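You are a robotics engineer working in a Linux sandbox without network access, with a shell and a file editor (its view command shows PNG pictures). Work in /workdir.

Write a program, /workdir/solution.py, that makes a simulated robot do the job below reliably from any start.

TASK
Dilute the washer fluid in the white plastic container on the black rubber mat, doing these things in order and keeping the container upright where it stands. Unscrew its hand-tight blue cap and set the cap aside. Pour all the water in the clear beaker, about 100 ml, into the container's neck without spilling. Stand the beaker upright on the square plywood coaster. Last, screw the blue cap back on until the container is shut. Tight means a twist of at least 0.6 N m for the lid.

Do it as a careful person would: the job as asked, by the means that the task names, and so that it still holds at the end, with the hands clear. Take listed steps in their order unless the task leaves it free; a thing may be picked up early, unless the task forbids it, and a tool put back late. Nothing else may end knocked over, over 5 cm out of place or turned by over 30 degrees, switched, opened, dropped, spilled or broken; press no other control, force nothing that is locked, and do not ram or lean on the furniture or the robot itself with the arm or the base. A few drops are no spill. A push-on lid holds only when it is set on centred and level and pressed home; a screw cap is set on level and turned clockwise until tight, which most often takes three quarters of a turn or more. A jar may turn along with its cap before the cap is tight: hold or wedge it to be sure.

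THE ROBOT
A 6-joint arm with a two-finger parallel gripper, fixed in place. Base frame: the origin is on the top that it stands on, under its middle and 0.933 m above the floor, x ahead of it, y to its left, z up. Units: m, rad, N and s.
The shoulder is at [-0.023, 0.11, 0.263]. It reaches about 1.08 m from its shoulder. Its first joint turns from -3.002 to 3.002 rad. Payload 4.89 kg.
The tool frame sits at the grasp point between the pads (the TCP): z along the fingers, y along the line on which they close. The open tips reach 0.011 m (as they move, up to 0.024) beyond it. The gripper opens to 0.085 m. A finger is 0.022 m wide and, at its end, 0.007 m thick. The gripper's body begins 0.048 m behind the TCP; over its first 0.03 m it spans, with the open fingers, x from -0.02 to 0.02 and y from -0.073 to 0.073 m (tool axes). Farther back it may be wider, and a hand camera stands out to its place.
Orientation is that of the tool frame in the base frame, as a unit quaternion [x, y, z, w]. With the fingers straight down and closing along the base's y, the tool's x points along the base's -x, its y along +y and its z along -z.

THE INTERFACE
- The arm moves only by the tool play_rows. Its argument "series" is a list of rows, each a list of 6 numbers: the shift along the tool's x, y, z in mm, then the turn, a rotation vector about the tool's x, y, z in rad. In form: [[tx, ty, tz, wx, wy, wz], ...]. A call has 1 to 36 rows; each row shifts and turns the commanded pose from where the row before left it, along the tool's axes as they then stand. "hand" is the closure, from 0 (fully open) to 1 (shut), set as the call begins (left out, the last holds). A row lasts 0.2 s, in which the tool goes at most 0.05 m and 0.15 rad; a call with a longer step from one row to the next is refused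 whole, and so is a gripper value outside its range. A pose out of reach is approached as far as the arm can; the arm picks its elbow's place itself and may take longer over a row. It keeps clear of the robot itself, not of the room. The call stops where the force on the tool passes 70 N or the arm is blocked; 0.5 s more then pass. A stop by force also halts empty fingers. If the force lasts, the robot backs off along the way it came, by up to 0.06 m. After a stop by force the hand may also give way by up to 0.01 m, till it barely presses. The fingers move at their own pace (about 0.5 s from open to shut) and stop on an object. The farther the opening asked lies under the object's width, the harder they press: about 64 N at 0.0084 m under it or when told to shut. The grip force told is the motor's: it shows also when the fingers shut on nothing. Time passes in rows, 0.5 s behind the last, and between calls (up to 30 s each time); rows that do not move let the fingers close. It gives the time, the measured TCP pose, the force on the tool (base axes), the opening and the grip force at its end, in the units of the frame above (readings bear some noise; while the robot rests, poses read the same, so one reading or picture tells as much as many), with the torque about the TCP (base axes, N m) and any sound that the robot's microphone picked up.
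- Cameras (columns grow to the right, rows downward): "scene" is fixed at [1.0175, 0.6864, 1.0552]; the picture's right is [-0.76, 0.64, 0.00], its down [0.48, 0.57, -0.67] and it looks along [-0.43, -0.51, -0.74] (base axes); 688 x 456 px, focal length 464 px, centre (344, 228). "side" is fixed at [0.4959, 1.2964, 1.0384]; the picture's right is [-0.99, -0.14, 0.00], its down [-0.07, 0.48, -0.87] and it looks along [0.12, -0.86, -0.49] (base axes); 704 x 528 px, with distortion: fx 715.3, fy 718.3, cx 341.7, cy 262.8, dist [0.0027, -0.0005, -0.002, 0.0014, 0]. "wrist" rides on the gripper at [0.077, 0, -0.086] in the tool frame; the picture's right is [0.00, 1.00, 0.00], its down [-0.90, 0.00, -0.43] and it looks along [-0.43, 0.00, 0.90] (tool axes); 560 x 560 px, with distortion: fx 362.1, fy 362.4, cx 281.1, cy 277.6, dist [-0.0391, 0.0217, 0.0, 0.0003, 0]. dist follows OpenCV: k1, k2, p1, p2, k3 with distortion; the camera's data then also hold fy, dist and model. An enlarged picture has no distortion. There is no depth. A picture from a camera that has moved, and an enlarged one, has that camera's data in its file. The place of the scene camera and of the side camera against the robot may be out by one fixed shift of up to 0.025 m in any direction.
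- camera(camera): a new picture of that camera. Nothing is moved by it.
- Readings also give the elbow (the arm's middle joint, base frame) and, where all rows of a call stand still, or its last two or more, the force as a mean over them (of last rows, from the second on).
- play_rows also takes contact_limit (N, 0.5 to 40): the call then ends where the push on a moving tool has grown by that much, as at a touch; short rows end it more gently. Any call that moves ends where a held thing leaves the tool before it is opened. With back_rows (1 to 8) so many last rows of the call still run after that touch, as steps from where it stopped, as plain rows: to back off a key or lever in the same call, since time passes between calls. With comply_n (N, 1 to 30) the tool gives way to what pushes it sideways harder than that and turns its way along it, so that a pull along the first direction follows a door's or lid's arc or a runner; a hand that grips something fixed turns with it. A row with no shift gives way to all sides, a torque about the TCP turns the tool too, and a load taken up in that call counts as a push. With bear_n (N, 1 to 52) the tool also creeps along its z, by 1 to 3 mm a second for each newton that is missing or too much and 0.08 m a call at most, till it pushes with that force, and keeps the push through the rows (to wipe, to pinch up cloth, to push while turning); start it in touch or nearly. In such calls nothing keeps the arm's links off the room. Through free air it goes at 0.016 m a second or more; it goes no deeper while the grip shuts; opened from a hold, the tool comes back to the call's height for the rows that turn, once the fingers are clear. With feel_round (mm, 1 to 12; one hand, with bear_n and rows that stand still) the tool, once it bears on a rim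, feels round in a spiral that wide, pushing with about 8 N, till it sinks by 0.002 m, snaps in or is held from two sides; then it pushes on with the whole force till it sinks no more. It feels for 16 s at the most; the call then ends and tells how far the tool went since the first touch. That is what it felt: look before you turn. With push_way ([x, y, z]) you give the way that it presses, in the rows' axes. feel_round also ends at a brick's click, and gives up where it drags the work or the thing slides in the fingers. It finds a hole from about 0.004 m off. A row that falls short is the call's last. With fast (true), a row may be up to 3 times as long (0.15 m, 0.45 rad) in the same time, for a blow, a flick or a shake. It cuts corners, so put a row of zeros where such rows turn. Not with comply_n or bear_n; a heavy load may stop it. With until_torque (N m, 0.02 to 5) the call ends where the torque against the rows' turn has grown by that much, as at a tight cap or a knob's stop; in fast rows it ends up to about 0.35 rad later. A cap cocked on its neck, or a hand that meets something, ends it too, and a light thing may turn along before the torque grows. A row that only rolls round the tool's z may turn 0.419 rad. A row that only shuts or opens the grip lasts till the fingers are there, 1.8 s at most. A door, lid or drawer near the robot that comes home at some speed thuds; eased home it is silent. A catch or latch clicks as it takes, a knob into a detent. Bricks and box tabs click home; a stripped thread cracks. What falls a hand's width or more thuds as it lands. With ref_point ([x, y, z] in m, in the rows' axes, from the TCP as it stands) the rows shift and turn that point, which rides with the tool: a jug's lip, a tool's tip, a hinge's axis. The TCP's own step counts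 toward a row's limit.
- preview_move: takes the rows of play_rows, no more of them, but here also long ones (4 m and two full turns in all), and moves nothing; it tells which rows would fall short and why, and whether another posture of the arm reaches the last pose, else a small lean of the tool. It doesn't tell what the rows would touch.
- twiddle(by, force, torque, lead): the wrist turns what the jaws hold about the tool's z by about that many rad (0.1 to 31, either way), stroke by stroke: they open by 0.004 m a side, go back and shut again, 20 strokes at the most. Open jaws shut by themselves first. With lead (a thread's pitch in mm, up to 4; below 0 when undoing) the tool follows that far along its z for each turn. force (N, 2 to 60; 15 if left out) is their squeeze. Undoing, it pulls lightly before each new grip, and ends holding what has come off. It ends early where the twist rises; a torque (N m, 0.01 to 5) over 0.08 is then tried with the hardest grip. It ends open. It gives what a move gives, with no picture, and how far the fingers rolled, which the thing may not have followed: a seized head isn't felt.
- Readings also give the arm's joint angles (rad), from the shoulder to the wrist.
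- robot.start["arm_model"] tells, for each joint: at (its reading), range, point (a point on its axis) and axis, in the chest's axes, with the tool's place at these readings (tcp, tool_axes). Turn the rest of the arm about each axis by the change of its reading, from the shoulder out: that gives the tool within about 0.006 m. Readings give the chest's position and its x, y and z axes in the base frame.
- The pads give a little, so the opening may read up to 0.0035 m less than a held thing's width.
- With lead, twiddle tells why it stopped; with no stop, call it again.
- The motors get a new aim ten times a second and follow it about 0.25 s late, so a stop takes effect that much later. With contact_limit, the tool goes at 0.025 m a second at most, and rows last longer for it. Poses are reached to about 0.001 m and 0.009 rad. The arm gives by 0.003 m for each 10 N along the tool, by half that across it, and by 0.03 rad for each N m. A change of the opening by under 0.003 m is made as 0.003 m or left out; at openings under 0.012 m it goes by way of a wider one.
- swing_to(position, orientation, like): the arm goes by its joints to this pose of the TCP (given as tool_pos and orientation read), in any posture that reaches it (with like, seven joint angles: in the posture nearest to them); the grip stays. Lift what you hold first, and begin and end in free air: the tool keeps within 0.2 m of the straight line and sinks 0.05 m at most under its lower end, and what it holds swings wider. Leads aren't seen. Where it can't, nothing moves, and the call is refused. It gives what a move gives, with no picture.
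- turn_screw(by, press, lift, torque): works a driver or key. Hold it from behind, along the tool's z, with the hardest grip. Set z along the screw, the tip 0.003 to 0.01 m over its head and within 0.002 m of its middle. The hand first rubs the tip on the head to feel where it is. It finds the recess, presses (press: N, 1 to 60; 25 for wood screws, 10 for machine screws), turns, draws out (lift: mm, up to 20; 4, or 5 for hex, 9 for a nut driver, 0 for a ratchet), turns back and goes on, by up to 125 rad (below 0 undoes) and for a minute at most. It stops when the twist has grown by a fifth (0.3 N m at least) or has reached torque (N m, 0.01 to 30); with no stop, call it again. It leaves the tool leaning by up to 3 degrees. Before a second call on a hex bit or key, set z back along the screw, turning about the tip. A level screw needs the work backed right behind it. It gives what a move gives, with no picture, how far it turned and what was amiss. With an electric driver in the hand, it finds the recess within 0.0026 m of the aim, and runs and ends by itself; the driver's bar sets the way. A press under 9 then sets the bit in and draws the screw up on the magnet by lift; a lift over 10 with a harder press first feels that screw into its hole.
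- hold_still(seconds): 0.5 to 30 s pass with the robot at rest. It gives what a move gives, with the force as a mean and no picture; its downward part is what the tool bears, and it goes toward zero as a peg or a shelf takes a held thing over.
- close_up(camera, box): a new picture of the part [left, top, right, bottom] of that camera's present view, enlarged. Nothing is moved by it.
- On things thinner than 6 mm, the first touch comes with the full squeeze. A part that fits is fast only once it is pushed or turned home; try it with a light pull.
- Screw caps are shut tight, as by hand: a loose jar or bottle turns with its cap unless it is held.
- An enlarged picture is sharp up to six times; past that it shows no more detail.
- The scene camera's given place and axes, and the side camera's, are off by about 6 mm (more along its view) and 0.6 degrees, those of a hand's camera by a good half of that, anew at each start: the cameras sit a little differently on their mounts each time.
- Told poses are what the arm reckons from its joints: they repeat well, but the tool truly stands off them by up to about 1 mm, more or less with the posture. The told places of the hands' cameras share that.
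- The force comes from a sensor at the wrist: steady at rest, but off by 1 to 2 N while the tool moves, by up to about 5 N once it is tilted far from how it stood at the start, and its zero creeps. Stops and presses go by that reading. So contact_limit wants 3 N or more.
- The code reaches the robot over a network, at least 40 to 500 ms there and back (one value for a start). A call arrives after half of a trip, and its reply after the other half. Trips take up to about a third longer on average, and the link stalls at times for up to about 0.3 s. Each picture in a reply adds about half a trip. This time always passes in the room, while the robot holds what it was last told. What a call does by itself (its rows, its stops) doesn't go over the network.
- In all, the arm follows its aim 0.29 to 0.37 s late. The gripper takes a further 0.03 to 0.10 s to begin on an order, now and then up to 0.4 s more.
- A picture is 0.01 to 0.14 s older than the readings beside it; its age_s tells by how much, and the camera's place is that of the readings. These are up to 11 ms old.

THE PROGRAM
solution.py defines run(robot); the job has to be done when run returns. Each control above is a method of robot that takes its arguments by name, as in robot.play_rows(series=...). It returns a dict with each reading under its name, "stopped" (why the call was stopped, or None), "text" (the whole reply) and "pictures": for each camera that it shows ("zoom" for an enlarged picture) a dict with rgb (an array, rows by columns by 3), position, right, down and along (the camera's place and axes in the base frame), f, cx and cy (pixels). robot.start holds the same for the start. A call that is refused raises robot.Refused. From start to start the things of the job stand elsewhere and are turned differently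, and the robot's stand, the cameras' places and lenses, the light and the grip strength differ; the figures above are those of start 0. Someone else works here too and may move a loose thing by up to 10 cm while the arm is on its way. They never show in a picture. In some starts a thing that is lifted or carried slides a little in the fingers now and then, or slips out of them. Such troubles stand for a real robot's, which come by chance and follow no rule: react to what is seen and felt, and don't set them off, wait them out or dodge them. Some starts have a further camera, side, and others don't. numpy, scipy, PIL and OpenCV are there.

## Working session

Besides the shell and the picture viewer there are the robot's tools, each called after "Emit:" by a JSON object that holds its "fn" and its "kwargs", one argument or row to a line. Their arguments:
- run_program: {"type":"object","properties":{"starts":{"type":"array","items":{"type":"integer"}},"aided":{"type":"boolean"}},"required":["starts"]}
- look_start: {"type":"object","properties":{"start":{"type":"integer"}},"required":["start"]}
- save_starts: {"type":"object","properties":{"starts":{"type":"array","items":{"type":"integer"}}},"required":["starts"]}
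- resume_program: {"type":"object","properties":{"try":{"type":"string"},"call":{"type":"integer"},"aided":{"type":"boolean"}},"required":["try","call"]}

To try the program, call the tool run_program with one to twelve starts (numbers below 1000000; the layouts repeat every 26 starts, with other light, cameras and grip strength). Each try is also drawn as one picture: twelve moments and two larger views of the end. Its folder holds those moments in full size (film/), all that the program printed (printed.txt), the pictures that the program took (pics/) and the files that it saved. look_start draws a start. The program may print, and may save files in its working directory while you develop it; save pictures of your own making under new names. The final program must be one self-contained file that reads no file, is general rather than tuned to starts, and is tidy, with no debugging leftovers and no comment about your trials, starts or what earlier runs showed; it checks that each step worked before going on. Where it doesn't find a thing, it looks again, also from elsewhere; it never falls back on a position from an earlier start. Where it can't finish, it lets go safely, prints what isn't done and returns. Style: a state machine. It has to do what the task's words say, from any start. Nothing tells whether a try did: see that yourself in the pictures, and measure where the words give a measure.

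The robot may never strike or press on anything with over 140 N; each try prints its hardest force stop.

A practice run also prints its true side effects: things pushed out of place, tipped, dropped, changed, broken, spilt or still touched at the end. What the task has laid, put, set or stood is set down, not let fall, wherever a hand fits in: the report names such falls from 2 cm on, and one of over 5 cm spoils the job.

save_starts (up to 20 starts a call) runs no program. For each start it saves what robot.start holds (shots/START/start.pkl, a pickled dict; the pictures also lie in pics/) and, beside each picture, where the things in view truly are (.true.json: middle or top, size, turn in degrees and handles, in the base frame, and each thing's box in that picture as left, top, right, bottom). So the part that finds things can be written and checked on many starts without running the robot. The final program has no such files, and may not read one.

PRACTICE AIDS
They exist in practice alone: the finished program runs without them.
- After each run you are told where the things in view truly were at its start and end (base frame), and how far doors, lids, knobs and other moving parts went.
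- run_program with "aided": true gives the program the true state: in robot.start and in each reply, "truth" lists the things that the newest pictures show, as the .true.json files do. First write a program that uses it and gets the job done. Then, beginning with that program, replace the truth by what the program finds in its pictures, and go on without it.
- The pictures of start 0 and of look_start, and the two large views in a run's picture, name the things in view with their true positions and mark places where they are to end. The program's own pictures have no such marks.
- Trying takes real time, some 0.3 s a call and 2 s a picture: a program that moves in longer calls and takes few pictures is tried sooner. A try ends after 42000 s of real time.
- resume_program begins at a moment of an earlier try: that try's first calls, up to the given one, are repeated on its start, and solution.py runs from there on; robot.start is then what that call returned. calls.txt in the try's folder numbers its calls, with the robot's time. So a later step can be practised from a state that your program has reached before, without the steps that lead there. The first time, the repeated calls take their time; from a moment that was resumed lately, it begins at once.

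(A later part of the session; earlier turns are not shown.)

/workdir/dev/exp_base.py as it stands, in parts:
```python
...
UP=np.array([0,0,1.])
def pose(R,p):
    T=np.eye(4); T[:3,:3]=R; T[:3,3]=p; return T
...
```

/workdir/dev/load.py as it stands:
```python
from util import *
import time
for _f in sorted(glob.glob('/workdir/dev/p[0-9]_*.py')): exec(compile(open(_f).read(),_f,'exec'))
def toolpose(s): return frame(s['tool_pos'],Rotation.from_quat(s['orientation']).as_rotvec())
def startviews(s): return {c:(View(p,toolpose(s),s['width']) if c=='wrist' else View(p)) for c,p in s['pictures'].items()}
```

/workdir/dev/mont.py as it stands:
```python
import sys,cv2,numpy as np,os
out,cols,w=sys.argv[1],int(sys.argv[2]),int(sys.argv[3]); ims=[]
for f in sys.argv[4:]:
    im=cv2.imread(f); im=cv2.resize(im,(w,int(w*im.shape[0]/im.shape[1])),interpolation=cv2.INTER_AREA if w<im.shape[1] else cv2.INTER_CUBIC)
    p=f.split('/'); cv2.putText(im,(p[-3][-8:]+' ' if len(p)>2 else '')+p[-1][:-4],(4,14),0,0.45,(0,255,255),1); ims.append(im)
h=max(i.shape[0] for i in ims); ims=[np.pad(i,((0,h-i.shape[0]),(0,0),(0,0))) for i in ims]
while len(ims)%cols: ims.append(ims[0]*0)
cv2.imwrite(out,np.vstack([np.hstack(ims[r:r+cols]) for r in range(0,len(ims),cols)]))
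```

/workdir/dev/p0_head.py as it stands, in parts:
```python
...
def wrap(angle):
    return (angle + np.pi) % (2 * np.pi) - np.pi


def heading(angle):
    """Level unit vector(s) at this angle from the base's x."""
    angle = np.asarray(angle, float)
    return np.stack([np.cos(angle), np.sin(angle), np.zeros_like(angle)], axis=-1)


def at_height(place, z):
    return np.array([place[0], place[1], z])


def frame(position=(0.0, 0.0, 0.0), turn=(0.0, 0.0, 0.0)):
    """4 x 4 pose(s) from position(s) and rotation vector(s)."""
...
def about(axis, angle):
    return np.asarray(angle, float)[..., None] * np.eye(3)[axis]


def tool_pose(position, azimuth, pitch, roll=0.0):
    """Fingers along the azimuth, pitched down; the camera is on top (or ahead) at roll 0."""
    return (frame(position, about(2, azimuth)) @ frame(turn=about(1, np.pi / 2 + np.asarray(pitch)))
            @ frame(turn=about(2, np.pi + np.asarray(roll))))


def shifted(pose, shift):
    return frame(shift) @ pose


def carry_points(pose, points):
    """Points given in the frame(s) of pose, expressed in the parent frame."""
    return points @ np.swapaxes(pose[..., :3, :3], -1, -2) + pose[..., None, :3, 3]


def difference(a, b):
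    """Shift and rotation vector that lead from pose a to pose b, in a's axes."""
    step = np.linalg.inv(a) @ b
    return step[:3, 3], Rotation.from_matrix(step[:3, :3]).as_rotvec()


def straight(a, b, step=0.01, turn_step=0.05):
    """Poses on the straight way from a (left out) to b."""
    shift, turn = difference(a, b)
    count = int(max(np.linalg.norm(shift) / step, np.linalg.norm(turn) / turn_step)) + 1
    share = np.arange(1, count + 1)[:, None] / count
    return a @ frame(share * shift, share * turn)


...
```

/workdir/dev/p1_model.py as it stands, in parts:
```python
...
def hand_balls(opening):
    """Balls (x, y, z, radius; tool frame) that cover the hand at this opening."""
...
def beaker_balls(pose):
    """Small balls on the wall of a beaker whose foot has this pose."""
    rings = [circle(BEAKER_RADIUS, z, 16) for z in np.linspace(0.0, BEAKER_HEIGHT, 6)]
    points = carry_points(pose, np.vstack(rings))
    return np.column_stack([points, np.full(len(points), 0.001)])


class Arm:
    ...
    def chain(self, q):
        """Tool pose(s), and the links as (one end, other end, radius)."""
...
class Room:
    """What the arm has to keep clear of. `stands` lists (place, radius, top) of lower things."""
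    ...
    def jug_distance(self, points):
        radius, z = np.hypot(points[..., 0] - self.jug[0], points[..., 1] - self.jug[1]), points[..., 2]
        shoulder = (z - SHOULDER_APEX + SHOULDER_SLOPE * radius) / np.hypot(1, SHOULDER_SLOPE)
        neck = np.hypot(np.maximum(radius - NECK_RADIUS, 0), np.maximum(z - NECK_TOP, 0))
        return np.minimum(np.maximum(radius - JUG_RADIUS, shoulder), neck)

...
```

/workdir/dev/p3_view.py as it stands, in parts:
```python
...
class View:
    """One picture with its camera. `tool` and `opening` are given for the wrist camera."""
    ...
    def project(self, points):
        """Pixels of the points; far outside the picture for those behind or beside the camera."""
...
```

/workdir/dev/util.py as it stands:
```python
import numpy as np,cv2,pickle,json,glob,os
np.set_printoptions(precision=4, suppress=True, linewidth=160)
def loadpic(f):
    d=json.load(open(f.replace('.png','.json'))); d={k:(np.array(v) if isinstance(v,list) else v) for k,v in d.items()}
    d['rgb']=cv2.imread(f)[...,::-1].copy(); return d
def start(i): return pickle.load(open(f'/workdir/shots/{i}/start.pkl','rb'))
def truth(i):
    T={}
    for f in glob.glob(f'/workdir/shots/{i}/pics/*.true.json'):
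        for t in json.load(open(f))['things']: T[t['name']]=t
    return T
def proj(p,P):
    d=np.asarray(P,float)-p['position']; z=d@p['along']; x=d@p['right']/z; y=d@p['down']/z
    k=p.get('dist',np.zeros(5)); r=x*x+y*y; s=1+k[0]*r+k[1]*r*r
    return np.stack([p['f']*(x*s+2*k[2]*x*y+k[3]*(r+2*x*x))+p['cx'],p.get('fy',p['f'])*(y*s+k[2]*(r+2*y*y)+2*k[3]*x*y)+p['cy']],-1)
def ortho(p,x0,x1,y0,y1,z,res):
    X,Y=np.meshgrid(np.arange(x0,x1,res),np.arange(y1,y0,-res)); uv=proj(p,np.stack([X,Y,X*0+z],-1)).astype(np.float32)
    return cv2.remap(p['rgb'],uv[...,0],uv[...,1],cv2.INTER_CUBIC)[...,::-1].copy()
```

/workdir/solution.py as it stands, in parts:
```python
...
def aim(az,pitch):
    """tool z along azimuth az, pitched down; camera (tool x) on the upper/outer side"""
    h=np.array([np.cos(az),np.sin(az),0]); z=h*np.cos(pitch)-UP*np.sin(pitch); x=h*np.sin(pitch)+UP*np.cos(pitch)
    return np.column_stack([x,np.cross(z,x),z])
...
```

```bash
cd /workdir/dev; cat > p2_plan.py <<'EOF'


# ------------------------------------------------------------------------------------ planning

TRAVEL_GAP = 0.022                          # kept from everything on free ways
WORK_GAP = 0.012                            # kept while reaching for or setting down the beaker
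POUR_GAP = 0.007                            # kept between the container and the beaker or hand
BACK_OFF = 0.075                            # length of the straight way in to the beaker and out again
LIFT = 0.05
LIP_SHORT = 0.008                           # the lip stays this far short of the neck's middle
TILTS = np.radians(np.arange(0, 106, 3))
FLOWING = TILTS > np.radians(56)


def roadmap(start, goal, between, samples, distance):
    """Joint path from start to goal by way of the samples; between(a, b) is None where blocked."""
    direct = between(start, goal)
    if direct is not None:
        return direct
    nodes = np.vstack([start, goal, samples()])
    cost = distance(nodes[:, None], nodes[None]) + 0.15
    cost[0, 1] = 0.0
    known = {}
    for _ in range(400):
        before = dijkstra(cost, indices=0, return_predecessors=True)[1]
        if before[1] < 0:
            break
        order = [1]
        while order[0] != 0:
            order.insert(0, before[order[0]])
        for edge in zip(order, order[1:]):
            if edge not in known:
                known[edge] = between(nodes[edge[0]], nodes[edge[1]])
            if known[edge] is None:
                cost[edge] = 0.0
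                break
        else:
            return np.vstack([known[edge] for edge in zip(order, order[1:])])
    return None


def free_route(arm, room, balls, start, goal):
    """Joint path between two postures on the same side of the wrist, or None."""
    need = min(TRAVEL_GAP, arm.gap(np.array([start, goal]), room, balls).min() - 0.002)
    weights = np.array([1.0, 1.0, 0.7, 0.4, 0.4, 0.15])

    def between(a, b):
        path = np.linspace(a, b, int(np.abs((b - a) * weights).sum() / 0.02) + 2)
        return path if arm.gap(path, room, balls).min() >= need else None

    def samples():
        rng = np.random.default_rng(0)
        q = start + rng.random((1500, 1)) * (goal - start)
        q += rng.normal(size=q.shape) * [0.3, 0.35, 0.35, 0.5, 0.4, 0.4] * rng.random((1500, 1)) * 1.5
        return q[(arm.gap(q, room, balls) > TRAVEL_GAP + 0.01) & (q[:, 4] * start[4] > 0)][:120]

    return roadmap(start, goal, between, samples, lambda a, b: np.linalg.norm((a - b) * weights, axis=-1))


@dataclass(frozen=True)
class Hold:
    """How the beaker sits in the hand: `beaker` is the pose of its foot in the tool frame."""
    wrist: int
    beaker: np.ndarray

    @classmethod
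    def from_side(cls, wrist, pitch, roll):
        depth = min(0.045, (0.045 - BEAKER_RADIUS * np.cos(pitch)) / np.sin(pitch))
        tool = tool_pose((BEAKER_HEIGHT - depth) * UP, 0.0, pitch, roll) @ frame([0, 0, -0.003])
        return cls(wrist, np.linalg.inv(tool))

    @property
    def hand(self):
        return hand_balls(2 * BEAKER_RADIUS)

    @property
    def balls(self):
        return np.vstack([self.hand, beaker_balls(self.beaker)])

    def upright(self, foot, yaw):
        """Tool pose(s) that put the beaker upright on this spot."""
        return frame(foot, about(2, yaw)) @ np.linalg.inv(self.beaker)


def carry_route(arm, room, hold, start, goal):
    """Joint path between two tool poses on which the beaker stays upright, or None."""
    balls = hold.balls

    def node(pose):
        foot = pose @ hold.beaker
        place, bearing = foot[:3, 3], arm.bearing(foot[:3, 3])
        return np.array([bearing, np.linalg.norm((place - arm.shoulder)[:2]), place[2],
                         np.arctan2(foot[1, 0], foot[0, 0]) - bearing])

    def joints(nodes):
        feet = at_height(arm.shoulder, 0.0) + nodes[:, 1:2] * heading(nodes[:, 0]) + nodes[:, 2:3] * UP
        return arm.joints(hold.upright(feet, nodes[:, 0] + nodes[:, 3]), hold.wrist)

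    def span(a, b):
        return np.concatenate([(b - a)[..., :3], wrap(b - a)[..., 3:]], axis=-1)

    def distance(a, b):
        return np.linalg.norm(span(a, b) * [0.8, 1.0, 1.0, 0.25], axis=-1)

    def between(a, b):
        path = joints(np.linspace(a, a + span(a, b), int(distance(a, b) / 0.01) + 2))
        smooth = np.abs(np.diff(path, axis=0)).max() < 0.3
        return path if smooth and arm.gap(path, room, balls).min() >= need else None

    def samples():
        rng = np.random.default_rng(0)
        low, high = np.minimum(*ends) - [0.4, 0.2, 0, 0], np.maximum(*ends) + [0.4, 0.1, 0.15, 0]
        nodes = rng.uniform([*low[:3], -np.pi], [*high[:3], np.pi], (1500, 4))
        return nodes[arm.gap(joints(nodes), room, balls) > TRAVEL_GAP + 0.01][:120]

    ends = np.array([node(start), node(goal)])
    need = min(TRAVEL_GAP, arm.gap(joints(ends), room, balls).min() - 0.002)
    return roadmap(ends[0], ends[1], between, samples, distance) if need > 0 else None


def path_gap(arm, room, balls, poses, wrist):
    """Least gap along each of the paths (last axis of the poses); -1 for one the arm can't follow."""
    q = arm.joints(poses, wrist)
    smooth = np.abs(np.diff(q, axis=-2)).max(axis=(-1, -2)) < 0.5
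    gaps = np.full(smooth.shape, -1.0)
    gaps[smooth] = arm.gap(q[smooth], room, balls).min(axis=-1)
    return gaps


def standing_yaws(arm, room, hold, foot):
    """(gap, yaw) of the ways to take or leave the beaker on this spot, the roomiest first."""
    yaws = arm.bearing(foot) + np.radians(np.arange(-180, 180, 7.5))
    there = hold.upright(foot, yaws)[:, None]
    way_in = there @ frame(about(2, np.linspace(-BACK_OFF, 0.0, 3)))
    way_up = frame(about(2, np.linspace(0.0, LIFT, 2))) @ there
    gaps = path_gap(arm, room, hand_balls(FULL_OPENING), np.concatenate([way_in, way_up], axis=1), hold.wrist)
    return sorted(((gap, yaw) for gap, yaw in zip(gaps, yaws) if gap >= WORK_GAP), reverse=True)


class Pour:
    """Tilting the held beaker about one point of its rim, `side` being that point's bearing on it."""

    def __init__(self, room, hold, side, lip_radius=BEAKER_RADIUS):
        lip = lip_radius * heading(side) + BEAKER_HEIGHT * UP
        self.from_lip = np.linalg.inv(hold.beaker @ frame(lip, about(2, side)))
        self.neck = at_height(room.jug, NECK_TOP)
        # At each tilt the lip comes as low as the container's shoulder and neck allow.
        balls, rises = hold.balls, np.arange(0.01, 0.13, 0.002)
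        points = carry_points(self.poses(0.0, TILTS, 0.0), balls[:, :3])
        gaps = (room.jug_distance(points + rises[:, None, None, None] * UP) - balls[:, 3]).min(axis=-1)
        needed = POUR_GAP + np.where(FLOWING, 0.0, 0.015 * (1 - TILTS / TILTS[FLOWING][0]))
        lowest = np.where(gaps < needed, rises[:, None] + 0.002, rises[0]).max(axis=0)
        self.rises = np.maximum.accumulate(lowest[::-1])[::-1]
        self.fall = self.rises[FLOWING].mean()

    def poses(self, azimuth, tilts, rises=None):
        rises = np.interp(tilts, TILTS, self.rises) if rises is None else rises
        lips = np.asarray(rises)[..., None] * UP - [LIP_SHORT, 0.0, 0.0]
        return frame(self.neck, about(2, azimuth)) @ frame(lips, about(1, tilts)) @ self.from_lip


def pour_azimuths(arm, room, hold, pour):
    """(gap, azimuth) of the directions in which the arm can make this pour, the roomiest first."""
    azimuths = np.radians(np.arange(0, 360, 10))
    poses = pour.poses(azimuths[:, None], TILTS[::-1][::3])
    # The hand's gap from the container is the pour's own affair; here only the arm's counts.
    gaps = np.minimum(path_gap(arm, room, np.array([[0.0, 0.0, -0.12, 0.04]]), poses, hold.wrist),
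                      path_gap(arm, replace(room, jug=np.full(3, 9.0)), hold.balls, poses, hold.wrist))
    return sorted(((gap, azimuth) for gap, azimuth in zip(gaps, azimuths) if gap >= WORK_GAP), reverse=True)
EOF
cat > t_plan.py <<'EOF'
from load import *
import sys
M=pickle.load(open('mats.pkl','rb'))
arm=Arm(start(0))
room=Room(Mat(*M[0]),np.array([0.59,0.055,0]))
print('fall mm by side'); sides=np.arange(0,181,15)
for roll in (0,np.pi):
  for p in (10,20,30,40,50,60):
    h=Hold.from_side(1,np.radians(p),roll); print(round(roll),p,[int(1000*Pour(room,h,np.radians(s)).fall) for s in sides])
for i in range(26):
    T=truth(i); j=at_height(T['washer fluid container']['centre'],0); b=at_height(T['water beaker']['centre'],MAT_TOP); c=at_height(T['blank coaster']['centre'],COASTER_TOP)
    room=Room(Mat(*M[i]),j); o=[]; t=time.time()
    for wrist in (1,-1):
      for roll in (0,np.pi):
        for p in (10,20,30,40,50,60):
            h=Hold.from_side(wrist,np.radians(p),roll)
            g=standing_yaws(arm,room,h,b)
            if not g: continue
            s=standing_yaws(arm,room,h,c)
            if not s: continue
            ok=''.join(n if pour_azimuths(arm,room,h,Pour(room,h,np.radians(sd))) else '' for n,sd in (('F',0),('L',90),('R',-90)))
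            if ok: o.append('%s%s%d:%d/%d%s'%('+' if wrist>0 else '-','d' if roll else 'u',p,g[0][0]*1000,s[0][0]*1000,ok))
    print(i,'%.0fs'%(time.time()-t),' '.join(o))
EOF
python3 t_plan.py
```

```text
fall mm by side
0 10 [12, 12, 12, 12, 12, 12, 19, 37, 59, 82, 91, 123, 127]
0 20 [12, 12, 12, 12, 12, 13, 30, 48, 64, 87, 95, 123, 129]
0 30 [12, 12, 12, 12, 13, 16, 38, 51, 72, 86, 98, 122, 126]
0 40 [12, 12, 12, 12, 13, 24, 40, 56, 76, 84, 92, 112, 118]
0 50 [12, 12, 12, 12, 12, 31, 41, 58, 74, 78, 82, 106, 112]
0 60 [12, 12, 12, 12, 14, 35, 48, 58, 70, 70, 78, 98, 102]
3 10 [12, 12, 12, 12, 12, 12, 19, 37, 59, 82, 91, 123, 127]
3 20 [12, 12, 12, 12, 12, 13, 30, 48, 64, 87, 95, 124, 129]
3 30 [12, 12, 12, 12, 13, 16, 38, 51, 72, 86, 98, 124, 127]
3 40 [12, 12, 12, 12, 13, 24, 40, 56, 76, 84, 92, 118, 126]
3 50 [12, 12, 12, 12, 12, 31, 41, 58, 74, 78, 76, 115, 125]
3 60 [12, 12, 12, 12, 14, 35, 48, 58, 70, 70, 72, 114, 121]
0 2s +u20:27/19FLR +u30:41/35FLR +u40:53/46FLR +u50:52/54FLR +u60:50/56FLR +d30:22/30FLR +d40:46/46FLR +d50:52/54FLR +d60:50/56FLR -u20:24/35LR -u30:31/17LR
1 2s +u30:52/22FLR +u40:53/37FLR +u50:53/40FLR +u60:51/18FLR +d30:22/22FLR +d40:46/37FLR +d50:53/47FLR +d60:51/47FLR -u20:27/35LR
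2 1s -u30:47/12LR -u40:53/20LR -d30:22/12LR -d40:46/18LR
3 2s +u50:29/45FLR +u60:51/57FLR +d40:20/23FLR +d50:42/45FLR +d60:51/57FLR -u30:19/32LR -u40:32/52LR -d30:19/30LR -d40:32/54LR
4 3s +u30:52/48FLR +u40:53/61FLR +u50:53/61FLR +u60:51/59FLR +d30:22/30FLR +d40:46/54FLR +d50:53/61FLR +d60:51/59FLR -u20:27/35LR -u30:52/60LR -u40:53/61LR -u50:53/61LR -d30:22/30LR -d40:46/54LR -d50:53/61LR
5 2s +u30:37/51FLR +u40:47/61FLR +u50:53/61FLR +u60:51/59FLR +d30:22/30FLR +d40:46/54FLR +d50:53/61FLR +d60:51/59FLR -u20:27/35LR -u30:52/60LR
6 2s +u30:52/38FLR +u40:53/53LR +u50:53/61LR +u60:51/59LR +d30:22/30FLR +d40:46/53LR +d50:53/61LR +d60:51/59LR -u20:27/35LR
7 3s +u40:42/42FLR +u50:53/61FLR +u60:51/59FLR +d40:42/42FLR +d50:53/61FLR +d60:51/59FLR -u30:18/60LR -u40:41/61LR -u50:50/61LR -d30:22/30LR -d40:43/54LR -d50:53/61LR
8 2s +u30:24/23FLR +u40:33/25FLR +u50:43/38FLR +u60:47/53FLR +d30:22/23FLR +d40:33/23FLR +d50:43/38FLR +d60:47/54FLR -u20:27/27LR
9 3s +u30:42/13FLR +u40:53/33FLR +u50:53/45FLR +u60:51/59FLR +d30:22/13FLR +d40:46/33FLR +d50:53/45FLR +d60:51/59FLR -u20:27/25LR -u30:52/56LR -u40:53/61LR -d30:22/30LR -d40:46/54LR
10 2s +u30:42/60L +u40:53/61L +u50:53/61L +u60:51/59L +d30:22/30L +d40:46/54L +d50:53/61L +d60:51/59L -d30:22/25L -d40:46/42L
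11 2s +u20:27/27LR +u30:52/27LR +u40:53/26LR +u50:53/19LR +d30:22/27LR +d40:46/26LR +d50:53/26LR +d60:51/25LR -u20:27/27LR -u30:52/27LR -u40:53/26LR -d30:22/27LR -d40:46/26LR
12 2s +u40:24/61FLR +u50:50/61FLR +u60:51/59FLR +d30:22/30FLR +d40:25/54FLR +d50:50/61FLR +d60:51/59FLR
13 3s +u20:27/35L +u30:52/60L +u40:53/61L +u50:53/61L +u60:51/59L +d30:22/30L +d40:46/54L +d50:53/61L +d60:51/59L -u40:23/61L -d30:19/30L -d40:38/54L
14 3s +u30:39/12FLR +u40:53/34FLR +u50:53/61FLR +u60:51/59FLR +d30:22/30FLR +d40:46/39FLR +d50:53/61FLR +d60:51/59FLR -u20:27/35LR -u30:52/60LR -d30:22/30LR
15 2s +u40:24/21FLR +u50:47/17FLR +u60:51/30FLR +d40:34/21FLR +d50:53/17FLR +d60:51/30FLR
16 3s +u30:37/32FLR +u40:53/33FLR +u50:53/43FLR +u60:51/53FLR +d30:22/30FLR +d40:46/33FLR +d50:53/43FLR +d60:51/54FLR -u20:27/23LR -u30:52/41LR -u40:53/58LR -u50:53/61LR -d30:22/30LR -d40:46/54LR -d50:53/61LR
17 3s +u30:40/49FLR +u40:53/44FLR +u50:53/50FLR +u60:51/59FLR +d30:22/30FLR +d40:46/44FLR +d50:53/50FLR +d60:51/59FLR -u20:27/35LR -u30:52/60LR -u40:53/61LR -d30:22/30LR -d40:46/29LR
18 2s +u40:26/47FLR +u50:38/47FLR +u60:50/43FLR +d40:23/47FLR +d50:38/47FLR +d60:50/43FLR -u20:23/35LR
19 4s +u20:17/35FLR +u30:49/52FLR +u40:53/61FLR +u50:53/61FLR +u60:51/59FLR +d30:22/30FLR +d40:46/54FLR +d50:53/61FLR +d60:51/59FLR -u20:27/32LR -u30:52/47LR -u40:53/61LR -d30:22/30LR -d40:46/54LR
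20 2s +u30:43/27FLR +u40:53/36FLR +u50:53/45FLR +u60:51/53FLR +d30:22/27FLR +d40:46/36FLR +d50:53/45FLR +d60:51/54FLR -u20:27/31LR
21 3s +u30:26/19FLR +u40:40/33FLR +u50:53/50FLR +u60:51/53FLR +d30:22/19FLR +d40:40/33FLR +d50:53/50FLR +d60:51/53FLR -u30:39/40LR -d30:22/30LR
22 3s +u30:32/26FLR +u40:41/34FLR +u50:49/61FLR +u60:51/59FLR +d30:22/30FLR +d40:41/49FLR +d50:53/61FLR +d60:51/59FLR -u20:27/33LR -u30:51/60LR -u40:53/61LR -u50:53/61LR -d30:22/30LR -d40:46/54LR -d50:53/61LR
23 3s +u30:51/49FLR +u40:53/61FLR +u50:53/61FLR +u60:51/59FLR +d30:22/30FLR +d40:46/54FLR +d50:53/61FLR +d60:51/59FLR -u20:23/35LR
24 1s +u50:43/38FLR +u60:51/56FLR +d40:23/32FLR +d50:43/54FLR +d60:51/59FLR
25 4s +u20:23/35FLR +u30:51/58FLR +u40:53/57FLR +u50:53/51FLR +u60:51/32FLR +d30:22/30FLR +d40:46/54FLR +d50:53/57FLR +d60:51/57FLR -u20:27/35LR -u30:52/38LR -u40:53/37LR -u50:53/42LR -d30:22/30LR -d40:46/37LR -d50:53/42LR
```

```bash
cd /workdir/dev; cat > p5_motion.py <<'EOF'


# -------------------------------------------------------------------------------------- motion

class Trouble(Exception):
    """A step did not work out."""


class Driver:
    """Moves the arm through poses, and keeps the latest readings."""
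    MOST_ROWS = 36

    def __init__(self, robot):
        self.robot = robot
        self.arm = Arm(robot.start)
        self.reading = robot.start
        self.aim = self.pose

    @property
    def pose(self):
        return frame(self.reading["tool_pos"], Rotation.from_quat(self.reading["orientation"]).as_rotvec())

    @property
    def joints(self):
        return np.array(self.reading["joint angles"])[Arm.MOVING]

    @property
    def wrist(self):
        return 1 if self.joints[4] > 0 else -1

    @property
    def width(self):
        return self.reading["width"]

    def call(self, control, **arguments):
        """Run a control that moves the tool by itself; the next rows start from where it ends."""
        self.reading = getattr(self.robot, control)(**arguments)
        self.aim = self.pose
        return self.reading

    def play(self, poses, **options):
        """One call through these poses. False if it was stopped or fell short."""
        steps = [difference(a, b) for a, b in zip([self.aim, *poses[:-1]], poses)]
        self.reading = self.robot.play_rows(
            series=[[*(1000 * shift).tolist(), *turn.tolist()] for shift, turn in steps], **options)
        shift, turn = difference(poses[-1], self.pose)
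        arrived = not self.reading["stopped"] and np.linalg.norm(shift) < 0.008 and np.linalg.norm(turn) < 0.06
        # Rows add to the commanded pose, which is not told: let its estimate follow the readings.
        self.aim = poses[-1] @ frame(0.25 * shift, 0.25 * turn) if arrived else self.pose
        return arrived

    def follow(self, poses, speed=0.035, turning=0.1, **options):
        """Go along closely spaced poses, easing in and out; the speeds are per row."""
        poses = np.concatenate([self.aim[None], poses])
        steps = [difference(a, b) for a, b in zip(poses, poses[1:])]
        effort = np.cumsum([0.0] + [max(np.linalg.norm(shift) / speed, np.linalg.norm(turn) / turning, 1e-6)
                                    for shift, turn in steps])
        calls = int(effort[-1] / (self.MOST_ROWS - 4)) + 1
        for part in range(calls):
            count = int(effort[-1] / calls) + 4
            pace = np.minimum(np.minimum(np.arange(count) + 1, count - np.arange(count)), 4)
            marks = np.interp((part + np.cumsum(pace) / pace.sum()) * effort[-1] / calls, effort, np.arange(len(poses)))
            rows = []
            for mark in marks:
                index = min(int(mark), len(steps) - 1)
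                rows.append(poses[index] @ frame(*((mark - index) * np.array(steps[index]))))
            if not self.play(rows, **options):
                return False
        return True

    def move(self, poses, **options):
        if not self.follow(poses, **options):
            raise Trouble(f"the arm did not arrive ({self.reading['stopped'] or 'it fell short'})")

    def line(self, pose, **options):
        self.move(straight(self.aim, pose), **options)

    def route(self, path, **options):
        if path is None:
            raise Trouble("there is no free way for the arm")
        self.move(self.arm.chain(path)[0], **options)

    def grip(self, opening):
        self.reading = self.robot.play_rows(series=[[0.0] * 6], hand=float(1 - opening / FULL_OPENING))

    def rest(self, seconds):
        """Stand still; gives the mean force."""
        self.reading = self.robot.hold_still(seconds=seconds)
        return np.array(self.reading.get("mean force", self.reading["ft_force"]))
EOF
cat > dbg.py <<'EOF'


# ---- development only
np.set_printoptions(precision=4, suppress=True, linewidth=170)
import pickle, time
class Spy:
    def __init__(s, robot):
        s.r=robot; s.Refused=robot.Refused; s.start=robot.start; s.truth={}; s.n=0; s.last=robot.start; s.shots=[]; s.take(robot.start,'start',{})
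        if 'arm_model' not in s.start: s.start=dict(s.start,arm_model=ARM_MODEL)
    def take(s,o,name,k):
        for t in o.get('truth') or []: s.truth[t['name']]=t
        if 'tool_pos' in o:
            s.last=o
            extra=[l for l in o['text'].split('\n') if l.split(':')[0] not in ('clock','tool_pos','orientation','ft_force','wrist_torque','width','grip_force','joint angles','elbow','chest position','chest axes',"joints allow a turn about the tool's z of",'truth')]
            print('  #%d %s%s t=%.0f'%(s.n,name,{a:(round(b,3) if isinstance(b,float) else b) for a,b in k.items() if a not in('series','like','position','orientation')} or '',o['clock']),o['tool_pos'],'F',o['ft_force'],'M',o['wrist_torque'],'w',o['width'],'g',o['grip_force'],' | '.join(extra)[:260])
        for c,p in o.get('pictures',{}).items():
            s.shots.append(dict(n=s.n,camera=c if c!='zoom' else 'zoom_'+k['camera'],pic={a:b for a,b in p.items() if a!='rgb'},png=cv2.imencode('.png',p['rgb'])[1],reading={a:s.last[a] for a in ('tool_pos','orientation','width','clock')},truth=dict(s.truth),tag=getattr(s,'tag','')))
    def save(s): pickle.dump(s.shots,open('shots.pkl','wb'))
    def __getattr__(s,name):
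        if name=='tag': raise AttributeError
        f=getattr(s.r,name)
        def call(**k):
            s.n+=1; o=f(**k); s.take(o,name,k); return o
        return call
EOF
python3 -c "
from util import *
print('ARM_MODEL='+repr(start(0)['arm_model']))" >> dbg.py
cat > e3.py <<'EOF'

def run(robot):
    r=Spy(robot); d=Driver(r); arm=d.arm
    j=at_height(r.truth['washer fluid container']['centre'],0); b=at_height(r.truth['water beaker']['centre'],MAT_TOP); spout=np.radians(r.truth['water beaker']['yaw'])
    room=Room(Mat(np.array([0.83,0.122,0]),np.pi/2),j,((b,0.04,0.111),))
    def goto(T,w=0.085): d.route(free_route(arm,room,hand_balls(w),d.joints,arm.joints(T,1)))
    if robot.start['clock']<1:
        T=tool_pose(at_height(j,CAP_TOP+0.003),arm.bearing(j),np.pi/2,np.pi+2.2)
        goto(shifted(T,0.05*UP)); d.line(T,speed=0.01); d.grip(0.0)
        d.call('twiddle',by=-14,force=30,lead=-3,torque=2.0)
        d.line(shifted(d.aim,0.05*UP),speed=0.01)
        T=tool_pose([0.55,0.2,MAT_TOP+CAP_HEIGHT+0.003],0.3,np.pi/2,np.pi); goto(shifted(T,0.04*UP),0.048)
        d.follow(straight(d.aim,shifted(T,-0.01*UP)),speed=0.004,contact_limit=4); d.grip(0.085); d.line(shifted(d.aim,0.2*UP))
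        return
    best=None
    for roll in (np.pi,0):
        hold=Hold.from_side(1,np.radians(PITCH),roll)
        for gap,yaw in standing_yaws(arm,replace(room,stands=()),hold,b):
            sp=wrap(spout-yaw)
            if gap>0.025 and (best is None or abs(sp)<best[0]): best=(abs(sp),hold,yaw,sp,roll)
    _,hold,yaw,sp,roll=best; print('yaw',np.degrees(yaw),'spout side',np.degrees(sp),roll)
    T=hold.upright(b,yaw); goto(T@frame([0,0,-BACK_OFF])); r.camera(camera='wrist'); d.line(T,speed=0.01); d.rest(2); d.grip(0.0); r.camera(camera='wrist')
    d.line(shifted(T,LIFT*UP),speed=0.01); d.rest(3); r.camera(camera='wrist'); room=replace(room,stands=())
    side=sp if SIDE is None else np.radians(SIDE)
    pour=Pour(room,hold,side,SPOUT_RADIUS if SIDE is None else BEAKER_RADIUS); pour.rises=pour.rises+EXTRA; print(pour.rises)
    gap,az=pour_azimuths(arm,room,hold,pour)[0]; print(gap,np.degrees(az))
    d.route(carry_route(arm,room,hold,d.aim,pour.poses(az,0.0)),speed=0.025,turning=0.08); d.rest(3); r.camera(camera='wrist')
    d.move(pour.poses(az,np.radians(np.arange(2,57,2))),speed=0.01,turning=0.05); r.camera(camera='wrist'); 
    for a,c in STAGES:
        d.play(pour.poses(az,np.radians(np.linspace(a,c,37)[1:]))); r.camera(camera='wrist')
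        u=View(r.start['pictures']['scene'] if 'scene' in r.start['pictures'] else r.camera(camera='scene')['pictures']['scene']).project(at_height(j,0.33)).tolist()
        r.close_up(camera='scene',box=[int(u[0]-70),int(u[1]-60),int(u[0]+70),int(u[1]+60)])
    d.rest(2); d.move(pour.poses(az,np.radians(np.arange(104,-1,-2))),speed=0.01,turning=0.08); d.rest(3); r.camera(camera='wrist')
PITCH=40; SIDE=None; EXTRA=0.0; STAGES=[(56,105)]
EOF
cat > mk.sh <<'EOF'
#!/bin/bash
cd /workdir/dev; cat p[0-9]_*.py "$@" > ../solution.py
EOF
chmod +x mk.sh; ./mk.sh dbg.py e3.py
```

```text
(no output)
```

Emit:
{"fn": "run_program", "kwargs": {
  "starts": [19],
  "aided": true
}}

```text
start 19: the program ran to its end; ended at 38 s after 9 calls; force stops 0; side effects: none; picture: runs/005_start19/film.png
truly, at the start (base frame, m): washer fluid container middle [0.873, 0.029, 0.158], turned -86.0 degrees; water beaker middle [0.71, 0.164, 0.064], turned -28.0 degrees; blank coaster middle [0.513, -0.02, 0.02], turned -31.0 degrees
truly, at the end (base frame, m): washer fluid container middle [0.873, 0.029, 0.158], turned -86.0 degrees; water beaker middle [0.71, 0.164, 0.064], turned -28.0 degrees; blank coaster middle [0.513, -0.02, 0.02], turned -31.0 degrees; lid middle [0.549, 0.2, 0.027], turned 55.0 degrees; rubber work mat middle [0.83, 0.125, 0.008], turned -90.0 degrees
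  #0 start t=0 [0.4504, 0.0842, 0.5571] F [0.0, 0.0, 0.0] M [0.0, 0.0, 0.0] w 0.0853 g 0.1 
  #1 play_rows t=6 [0.8726, 0.0284, 0.3558] F [-0.1, -0.1, 0.3] M [0.0, -0.02, 0.02] w 0.0853 g 0.0 
  #2 play_rows t=8 [0.8724, 0.0284, 0.3059] F [0.4, 0.5, 0.6] M [-0.07, 0.09, 0.02] w 0.0853 g 0.1 
  #3 play_rows{'hand': 1.0} t=10 [0.8726, 0.0283, 0.3068] F [0.1, 0.3, 3.4] M [-0.03, 0.07, 0.01] w 0.0475 g 66.4 mean force: [0.07, 0.33, 2.61]
  #4 twiddle{'by': -14, 'force': 30, 'lead': -3, 'torque': 2.0} t=21 [0.8724, 0.0296, 0.3146] F [0.4, 0.2, -0.4] M [-0.04, 0.07, -0.02] w 0.0475 g 66.3 fingers rolled: -4.712 | strokes: 2 | stopped: it has come off its thread and is still held
  #5 play_rows t=24 [0.8723, 0.0298, 0.3645] F [0.4, 0.1, -0.3] M [0.0, 0.05, -0.01] w 0.0475 g 66.0 
  #6 play_rows t=30 [0.5493, 0.2004, 0.0821] F [0.5, 0.3, 0.5] M [-0.02, 0.11, 0.0] w 0.0475 g 67.1 
  #7 play_rows{'contact_limit': 4} t=34 [0.5495, 0.2001, 0.0424] F [0.0, 0.0, 1.2] M [0.01, 0.02, 0.0] w 0.0475 g 66.5 stopped in row 14: the force on the tool changed by as much as was asked; the commanded pose now lies on the row's line, as far along as the tool got
  #8 play_rows{'hand': 0.0} t=35 [0.5495, 0.2001, 0.0424] F [-0.1, 0.3, 0.4] M [-0.03, 0.01, 0.0] w 0.0853 g 0.0 mean force: [-0.01, 0.32, 0.5]
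  #9 play_rows t=38 [0.5486, 0.2002, 0.2428] F [0.0, 0.3, -0.6] M [-0.05, 0.01, -0.01] w 0.0853 g 0.0
```

Emit:
{"fn": "resume_program", "kwargs": {
  "try": "005_start19",
  "call": 9,
  "aided": true
}}

```text
start 19: the program ran to its end; ended at 97 s after 22 calls; force stops 0; side effects: water beaker is still touched; picture: runs/006_start19/film.png
truly, at the start (base frame, m): washer fluid container middle [0.873, 0.029, 0.158], turned -86.0 degrees; water beaker middle [0.71, 0.164, 0.064], turned -28.0 degrees; blank coaster middle [0.513, -0.02, 0.02], turned -31.0 degrees
truly, at the end (base frame, m): washer fluid container middle [0.873, 0.029, 0.158], turned -86.0 degrees; water beaker middle [0.873, -0.017, 0.371], turned 90.0 degrees; blank coaster middle [0.513, -0.02, 0.02], turned -31.0 degrees; rubber work mat middle [0.83, 0.125, 0.008], turned -90.0 degrees
  #0 start t=38 [0.5485, 0.2002, 0.243] F [0.0, 0.3, -0.6] M [-0.05, 0.01, -0.01] w 0.0853 g 0.0 
yaw -30.8310940619764 spout side 2.8310940619763927 3.141592653589793
  #1 play_rows t=42 [0.6591, 0.1943, 0.1318] F [0.9, -0.5, 1.0] M [0.22, 0.18, -0.12] w 0.0853 g 0.1 
  #3 play_rows t=46 [0.7081, 0.1651, 0.0842] F [0.8, -0.3, 0.9] M [0.19, 0.15, -0.16] w 0.0853 g 0.0 
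  #4 hold_still{'seconds': 2} t=48 [0.7081, 0.1652, 0.0841] F [0.9, -0.4, 0.9] M [0.19, 0.16, -0.14] w 0.0853 g 0.0 mean force: [0.94, -0.32, 0.8]
  #5 play_rows{'hand': 1.0} t=50 [0.7078, 0.1655, 0.0846] F [0.8, -0.4, 0.7] M [0.2, 0.13, -0.13] w 0.07 g 66.5 mean force: [0.56, -0.33, 1.0]
  #7 play_rows t=53 [0.7079, 0.1646, 0.1343] F [1.5, -0.5, -2.6] M [0.15, 0.09, -0.19] w 0.07 g 66.4 
  #8 hold_still{'seconds': 3} t=57 [0.7079, 0.1646, 0.1342] F [1.4, -0.6, -2.3] M [0.16, 0.1, -0.18] w 0.07 g 66.2 mean force: [1.42, -0.46, -2.42]
[0.12  0.118 0.116 0.114 0.11  0.102 0.084 0.08  0.074 0.068 0.062 0.056 0.05  0.044 0.038 0.032 0.026 0.018 0.016 0.014 0.012 0.012 0.01  0.01  0.01  0.01  0.01  0.01
 0.01  0.01  0.01  0.01  0.01  0.01  0.01  0.01 ]
0.013572772329001392 90.0
  #10 play_rows t=65 [0.8729, -0.021, 0.3929] F [2.2, -0.6, -4.2] M [0.42, 0.15, 0.29] w 0.07 g 66.5 
  #11 hold_still{'seconds': 3} t=68 [0.873, -0.0207, 0.3928] F [1.9, -0.6, -4.0] M [0.4, 0.13, 0.27] w 0.07 g 66.8 mean force: [2.08, -0.7, -4.02]
  #13 play_rows t=74 [0.8727, -0.0239, 0.3338] F [0.4, 0.7, -1.5] M [-0.03, 0.08, -0.02] w 0.07 g 66.0 
  #15 play_rows t=83 [0.8717, 0.0071, 0.3552] F [0.5, 0.1, 0.2] M [0.15, 0.03, -0.2] w 0.07 g 64.8 
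  #19 hold_still{'seconds': 2} t=87 [0.8716, 0.0071, 0.3552] F [0.3, -0.1, 0.2] M [0.16, 0.01, -0.18] w 0.07 g 65.2 mean force: [0.49, -0.05, 0.15]
  #20 play_rows t=93 [0.8727, -0.0202, 0.3921] F [1.5, -1.2, -3.2] M [0.48, 0.07, 0.18] w 0.07 g 64.3 
  #21 hold_still{'seconds': 3} t=97 [0.8727, -0.0201, 0.3919] F [1.4, -1.2, -3.1] M [0.47, 0.07, 0.16] w 0.07 g 64.4 mean force: [1.49, -1.2, -3.13]
```

```bash
cd /workdir/runs/006_start19; ls . pics | grep -v json | tr '\n' ' '; cd pics;  python3 /workdir/dev/mont.py /workdir/work/a.png 4 390 $(ls *.png | tail -9 | grep -v scene)
```

```text
.: calls.txt film film.png pics printed.txt solution.py  pics: 016_wrist.png 021_wrist.png 025_wrist.png 029_wrist.png 032_wrist.png 035_wrist.png 036_scene.png 037_zoom.png 042_wrist.png 
```

View /workdir/work/a.png

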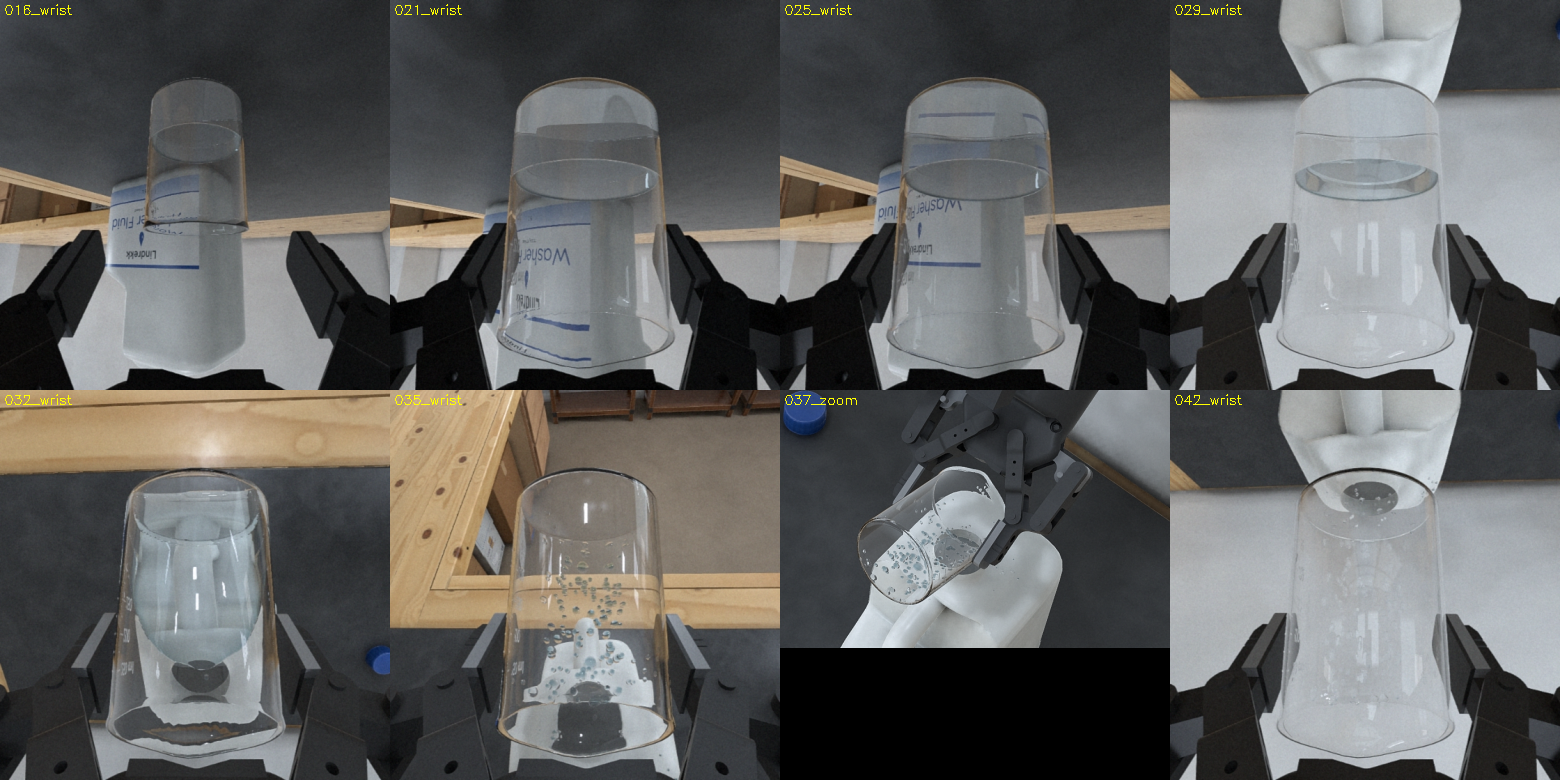

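```bash
cd /workdir/dev; sed -i 's/^PITCH=.*/PITCH=40; SIDE=60; EXTRA=0.0; STAGES=[(56,80),(80,105)]/' e3.py; ./mk.sh dbg.py e3.py; cd ../runs/006_start19/pics; python3 /workdir/dev/mont.py /workdir/work/b.png 2 700 035_wrist.png 037_zoom.png
```

```text
(no output)
```

Emit:
{"fn": "resume_program", "kwargs": {
  "try": "005_start19",
  "call": 9,
  "aided": true
}}

```text
start 19: the program ran to its end; ended at 106 s after 26 calls; force stops 0; side effects: water beaker is still touched; picture: runs/007_start19/film.png
truly, at the start (base frame, m): washer fluid container middle [0.873, 0.029, 0.158], turned -86.0 degrees; water beaker middle [0.71, 0.164, 0.064], turned -28.0 degrees; blank coaster middle [0.513, -0.02, 0.02], turned -31.0 degrees
truly, at the end (base frame, m): washer fluid container middle [0.873, 0.029, 0.158], turned -86.0 degrees; water beaker middle [0.895, -0.008, 0.372], turned 63.0 degrees; blank coaster middle [0.513, -0.02, 0.02], turned -31.0 degrees; rubber work mat middle [0.83, 0.125, 0.008], turned -90.0 degrees
  #0 start t=38 [0.5485, 0.2002, 0.243] F [0.0, 0.3, -0.6] M [-0.05, 0.01, -0.01] w 0.0853 g 0.0 
yaw -30.8310940619764 spout side 2.8310940619763927 3.141592653589793
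  #1 play_rows t=42 [0.659, 0.1946, 0.1319] F [1.2, -0.5, 1.0] M [0.21, 0.21, -0.15] w 0.0853 g 0.1 
  #3 play_rows t=46 [0.7077, 0.1649, 0.0844] F [0.9, -0.4, 0.7] M [0.19, 0.14, -0.14] w 0.0853 g 0.2 
  #4 hold_still{'seconds': 2} t=48 [0.7075, 0.165, 0.0844] F [1.0, -0.3, 0.5] M [0.17, 0.13, -0.15] w 0.0853 g 0.0 mean force: [0.98, -0.29, 0.63]
  #5 play_rows{'hand': 1.0} t=50 [0.7077, 0.1659, 0.0849] F [0.7, -0.3, 2.8] M [0.14, 0.03, -0.14] w 0.07 g 65.9 mean force: [0.78, -0.1, 2.54]
  #7 play_rows t=54 [0.7083, 0.1648, 0.1345] F [1.2, -0.4, -2.2] M [0.16, 0.1, -0.17] w 0.07 g 65.5 
  #8 hold_still{'seconds': 3} t=57 [0.7083, 0.1648, 0.1345] F [1.2, -0.4, -2.3] M [0.15, 0.09, -0.17] w 0.07 g 65.8 mean force: [1.31, -0.46, -2.3]
[0.12  0.118 0.116 0.116 0.112 0.108 0.1   0.084 0.078 0.072 0.066 0.06  0.054 0.048 0.042 0.038 0.036 0.034 0.03  0.026 0.024 0.022 0.016 0.014 0.012 0.012 0.01  0.01
 0.01  0.01  0.01  0.01  0.01  0.01  0.01  0.01 ]
0.07130590598284225 119.99999999999999
  #10 play_rows t=64 [0.8935, -0.0104, 0.3929] F [2.0, -0.6, -4.1] M [0.43, 0.03, 0.22] w 0.07 g 65.5 
  #11 hold_still{'seconds': 3} t=68 [0.8934, -0.0103, 0.393] F [2.1, -0.8, -4.1] M [0.43, 0.04, 0.24] w 0.07 g 65.8 mean force: [2.01, -0.65, -4.09]
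  #13 play_rows t=74 [0.8963, -0.016, 0.3416] F [1.8, -0.6, -2.1] M [0.24, 0.2, -0.02] w 0.07 g 65.8 
  #15 play_rows t=82 [0.8918, -0.007, 0.3396] F [2.4, -1.0, -1.2] M [0.31, 0.19, -0.07] w 0.07 g 65.0 
  #19 play_rows t=91 [0.8838, 0.0062, 0.3519] F [2.8, -1.5, -1.3] M [0.31, 0.02, -0.11] w 0.07 g 64.3 
  #23 hold_still{'seconds': 2} t=96 [0.8838, 0.0062, 0.3518] F [2.4, -1.4, -1.2] M [0.32, 0.02, -0.11] w 0.07 g 64.0 mean force: [2.48, -1.43, -1.35]
  #24 play_rows t=102 [0.8937, -0.0113, 0.3932] F [2.0, -1.3, -2.5] M [0.44, 0.07, 0.23] w 0.07 g 64.4 
  #25 hold_still{'seconds': 3} t=106 [0.8937, -0.0112, 0.3932] F [1.9, -1.3, -2.4] M [0.43, 0.06, 0.22] w 0.07 g 64.4 mean force: [2.04, -1.23, -2.42]
```

View /workdir/work/b.png

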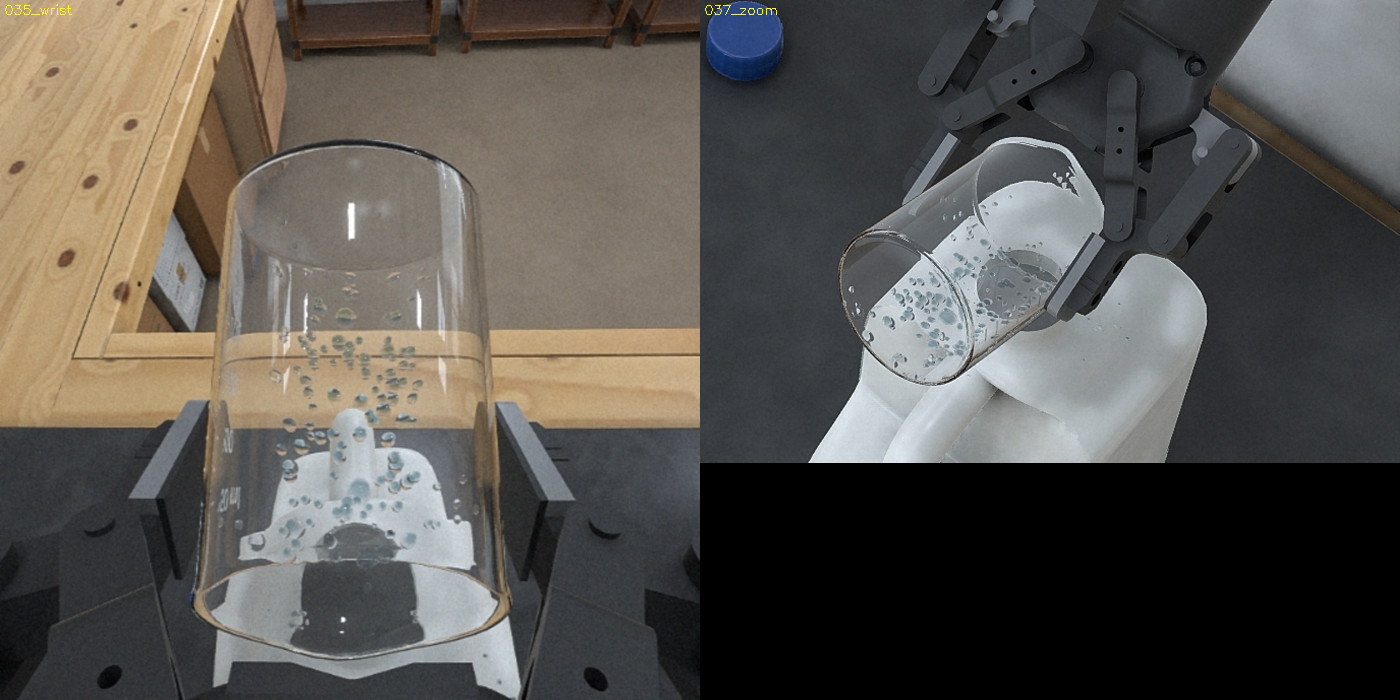

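```bash
cd /workdir/runs/007_start19/pics; ls *.png | tr '\n' ' '; python3 /workdir/dev/mont.py /workdir/work/b.png 3 520 $(ls *.png | grep -v scene| tail -6)
```

```text
017_wrist.png 022_wrist.png 026_wrist.png 030_wrist.png 033_wrist.png 036_wrist.png 037_scene.png 038_zoom.png 041_wrist.png 042_scene.png 043_zoom.png 048_wrist.png 
```

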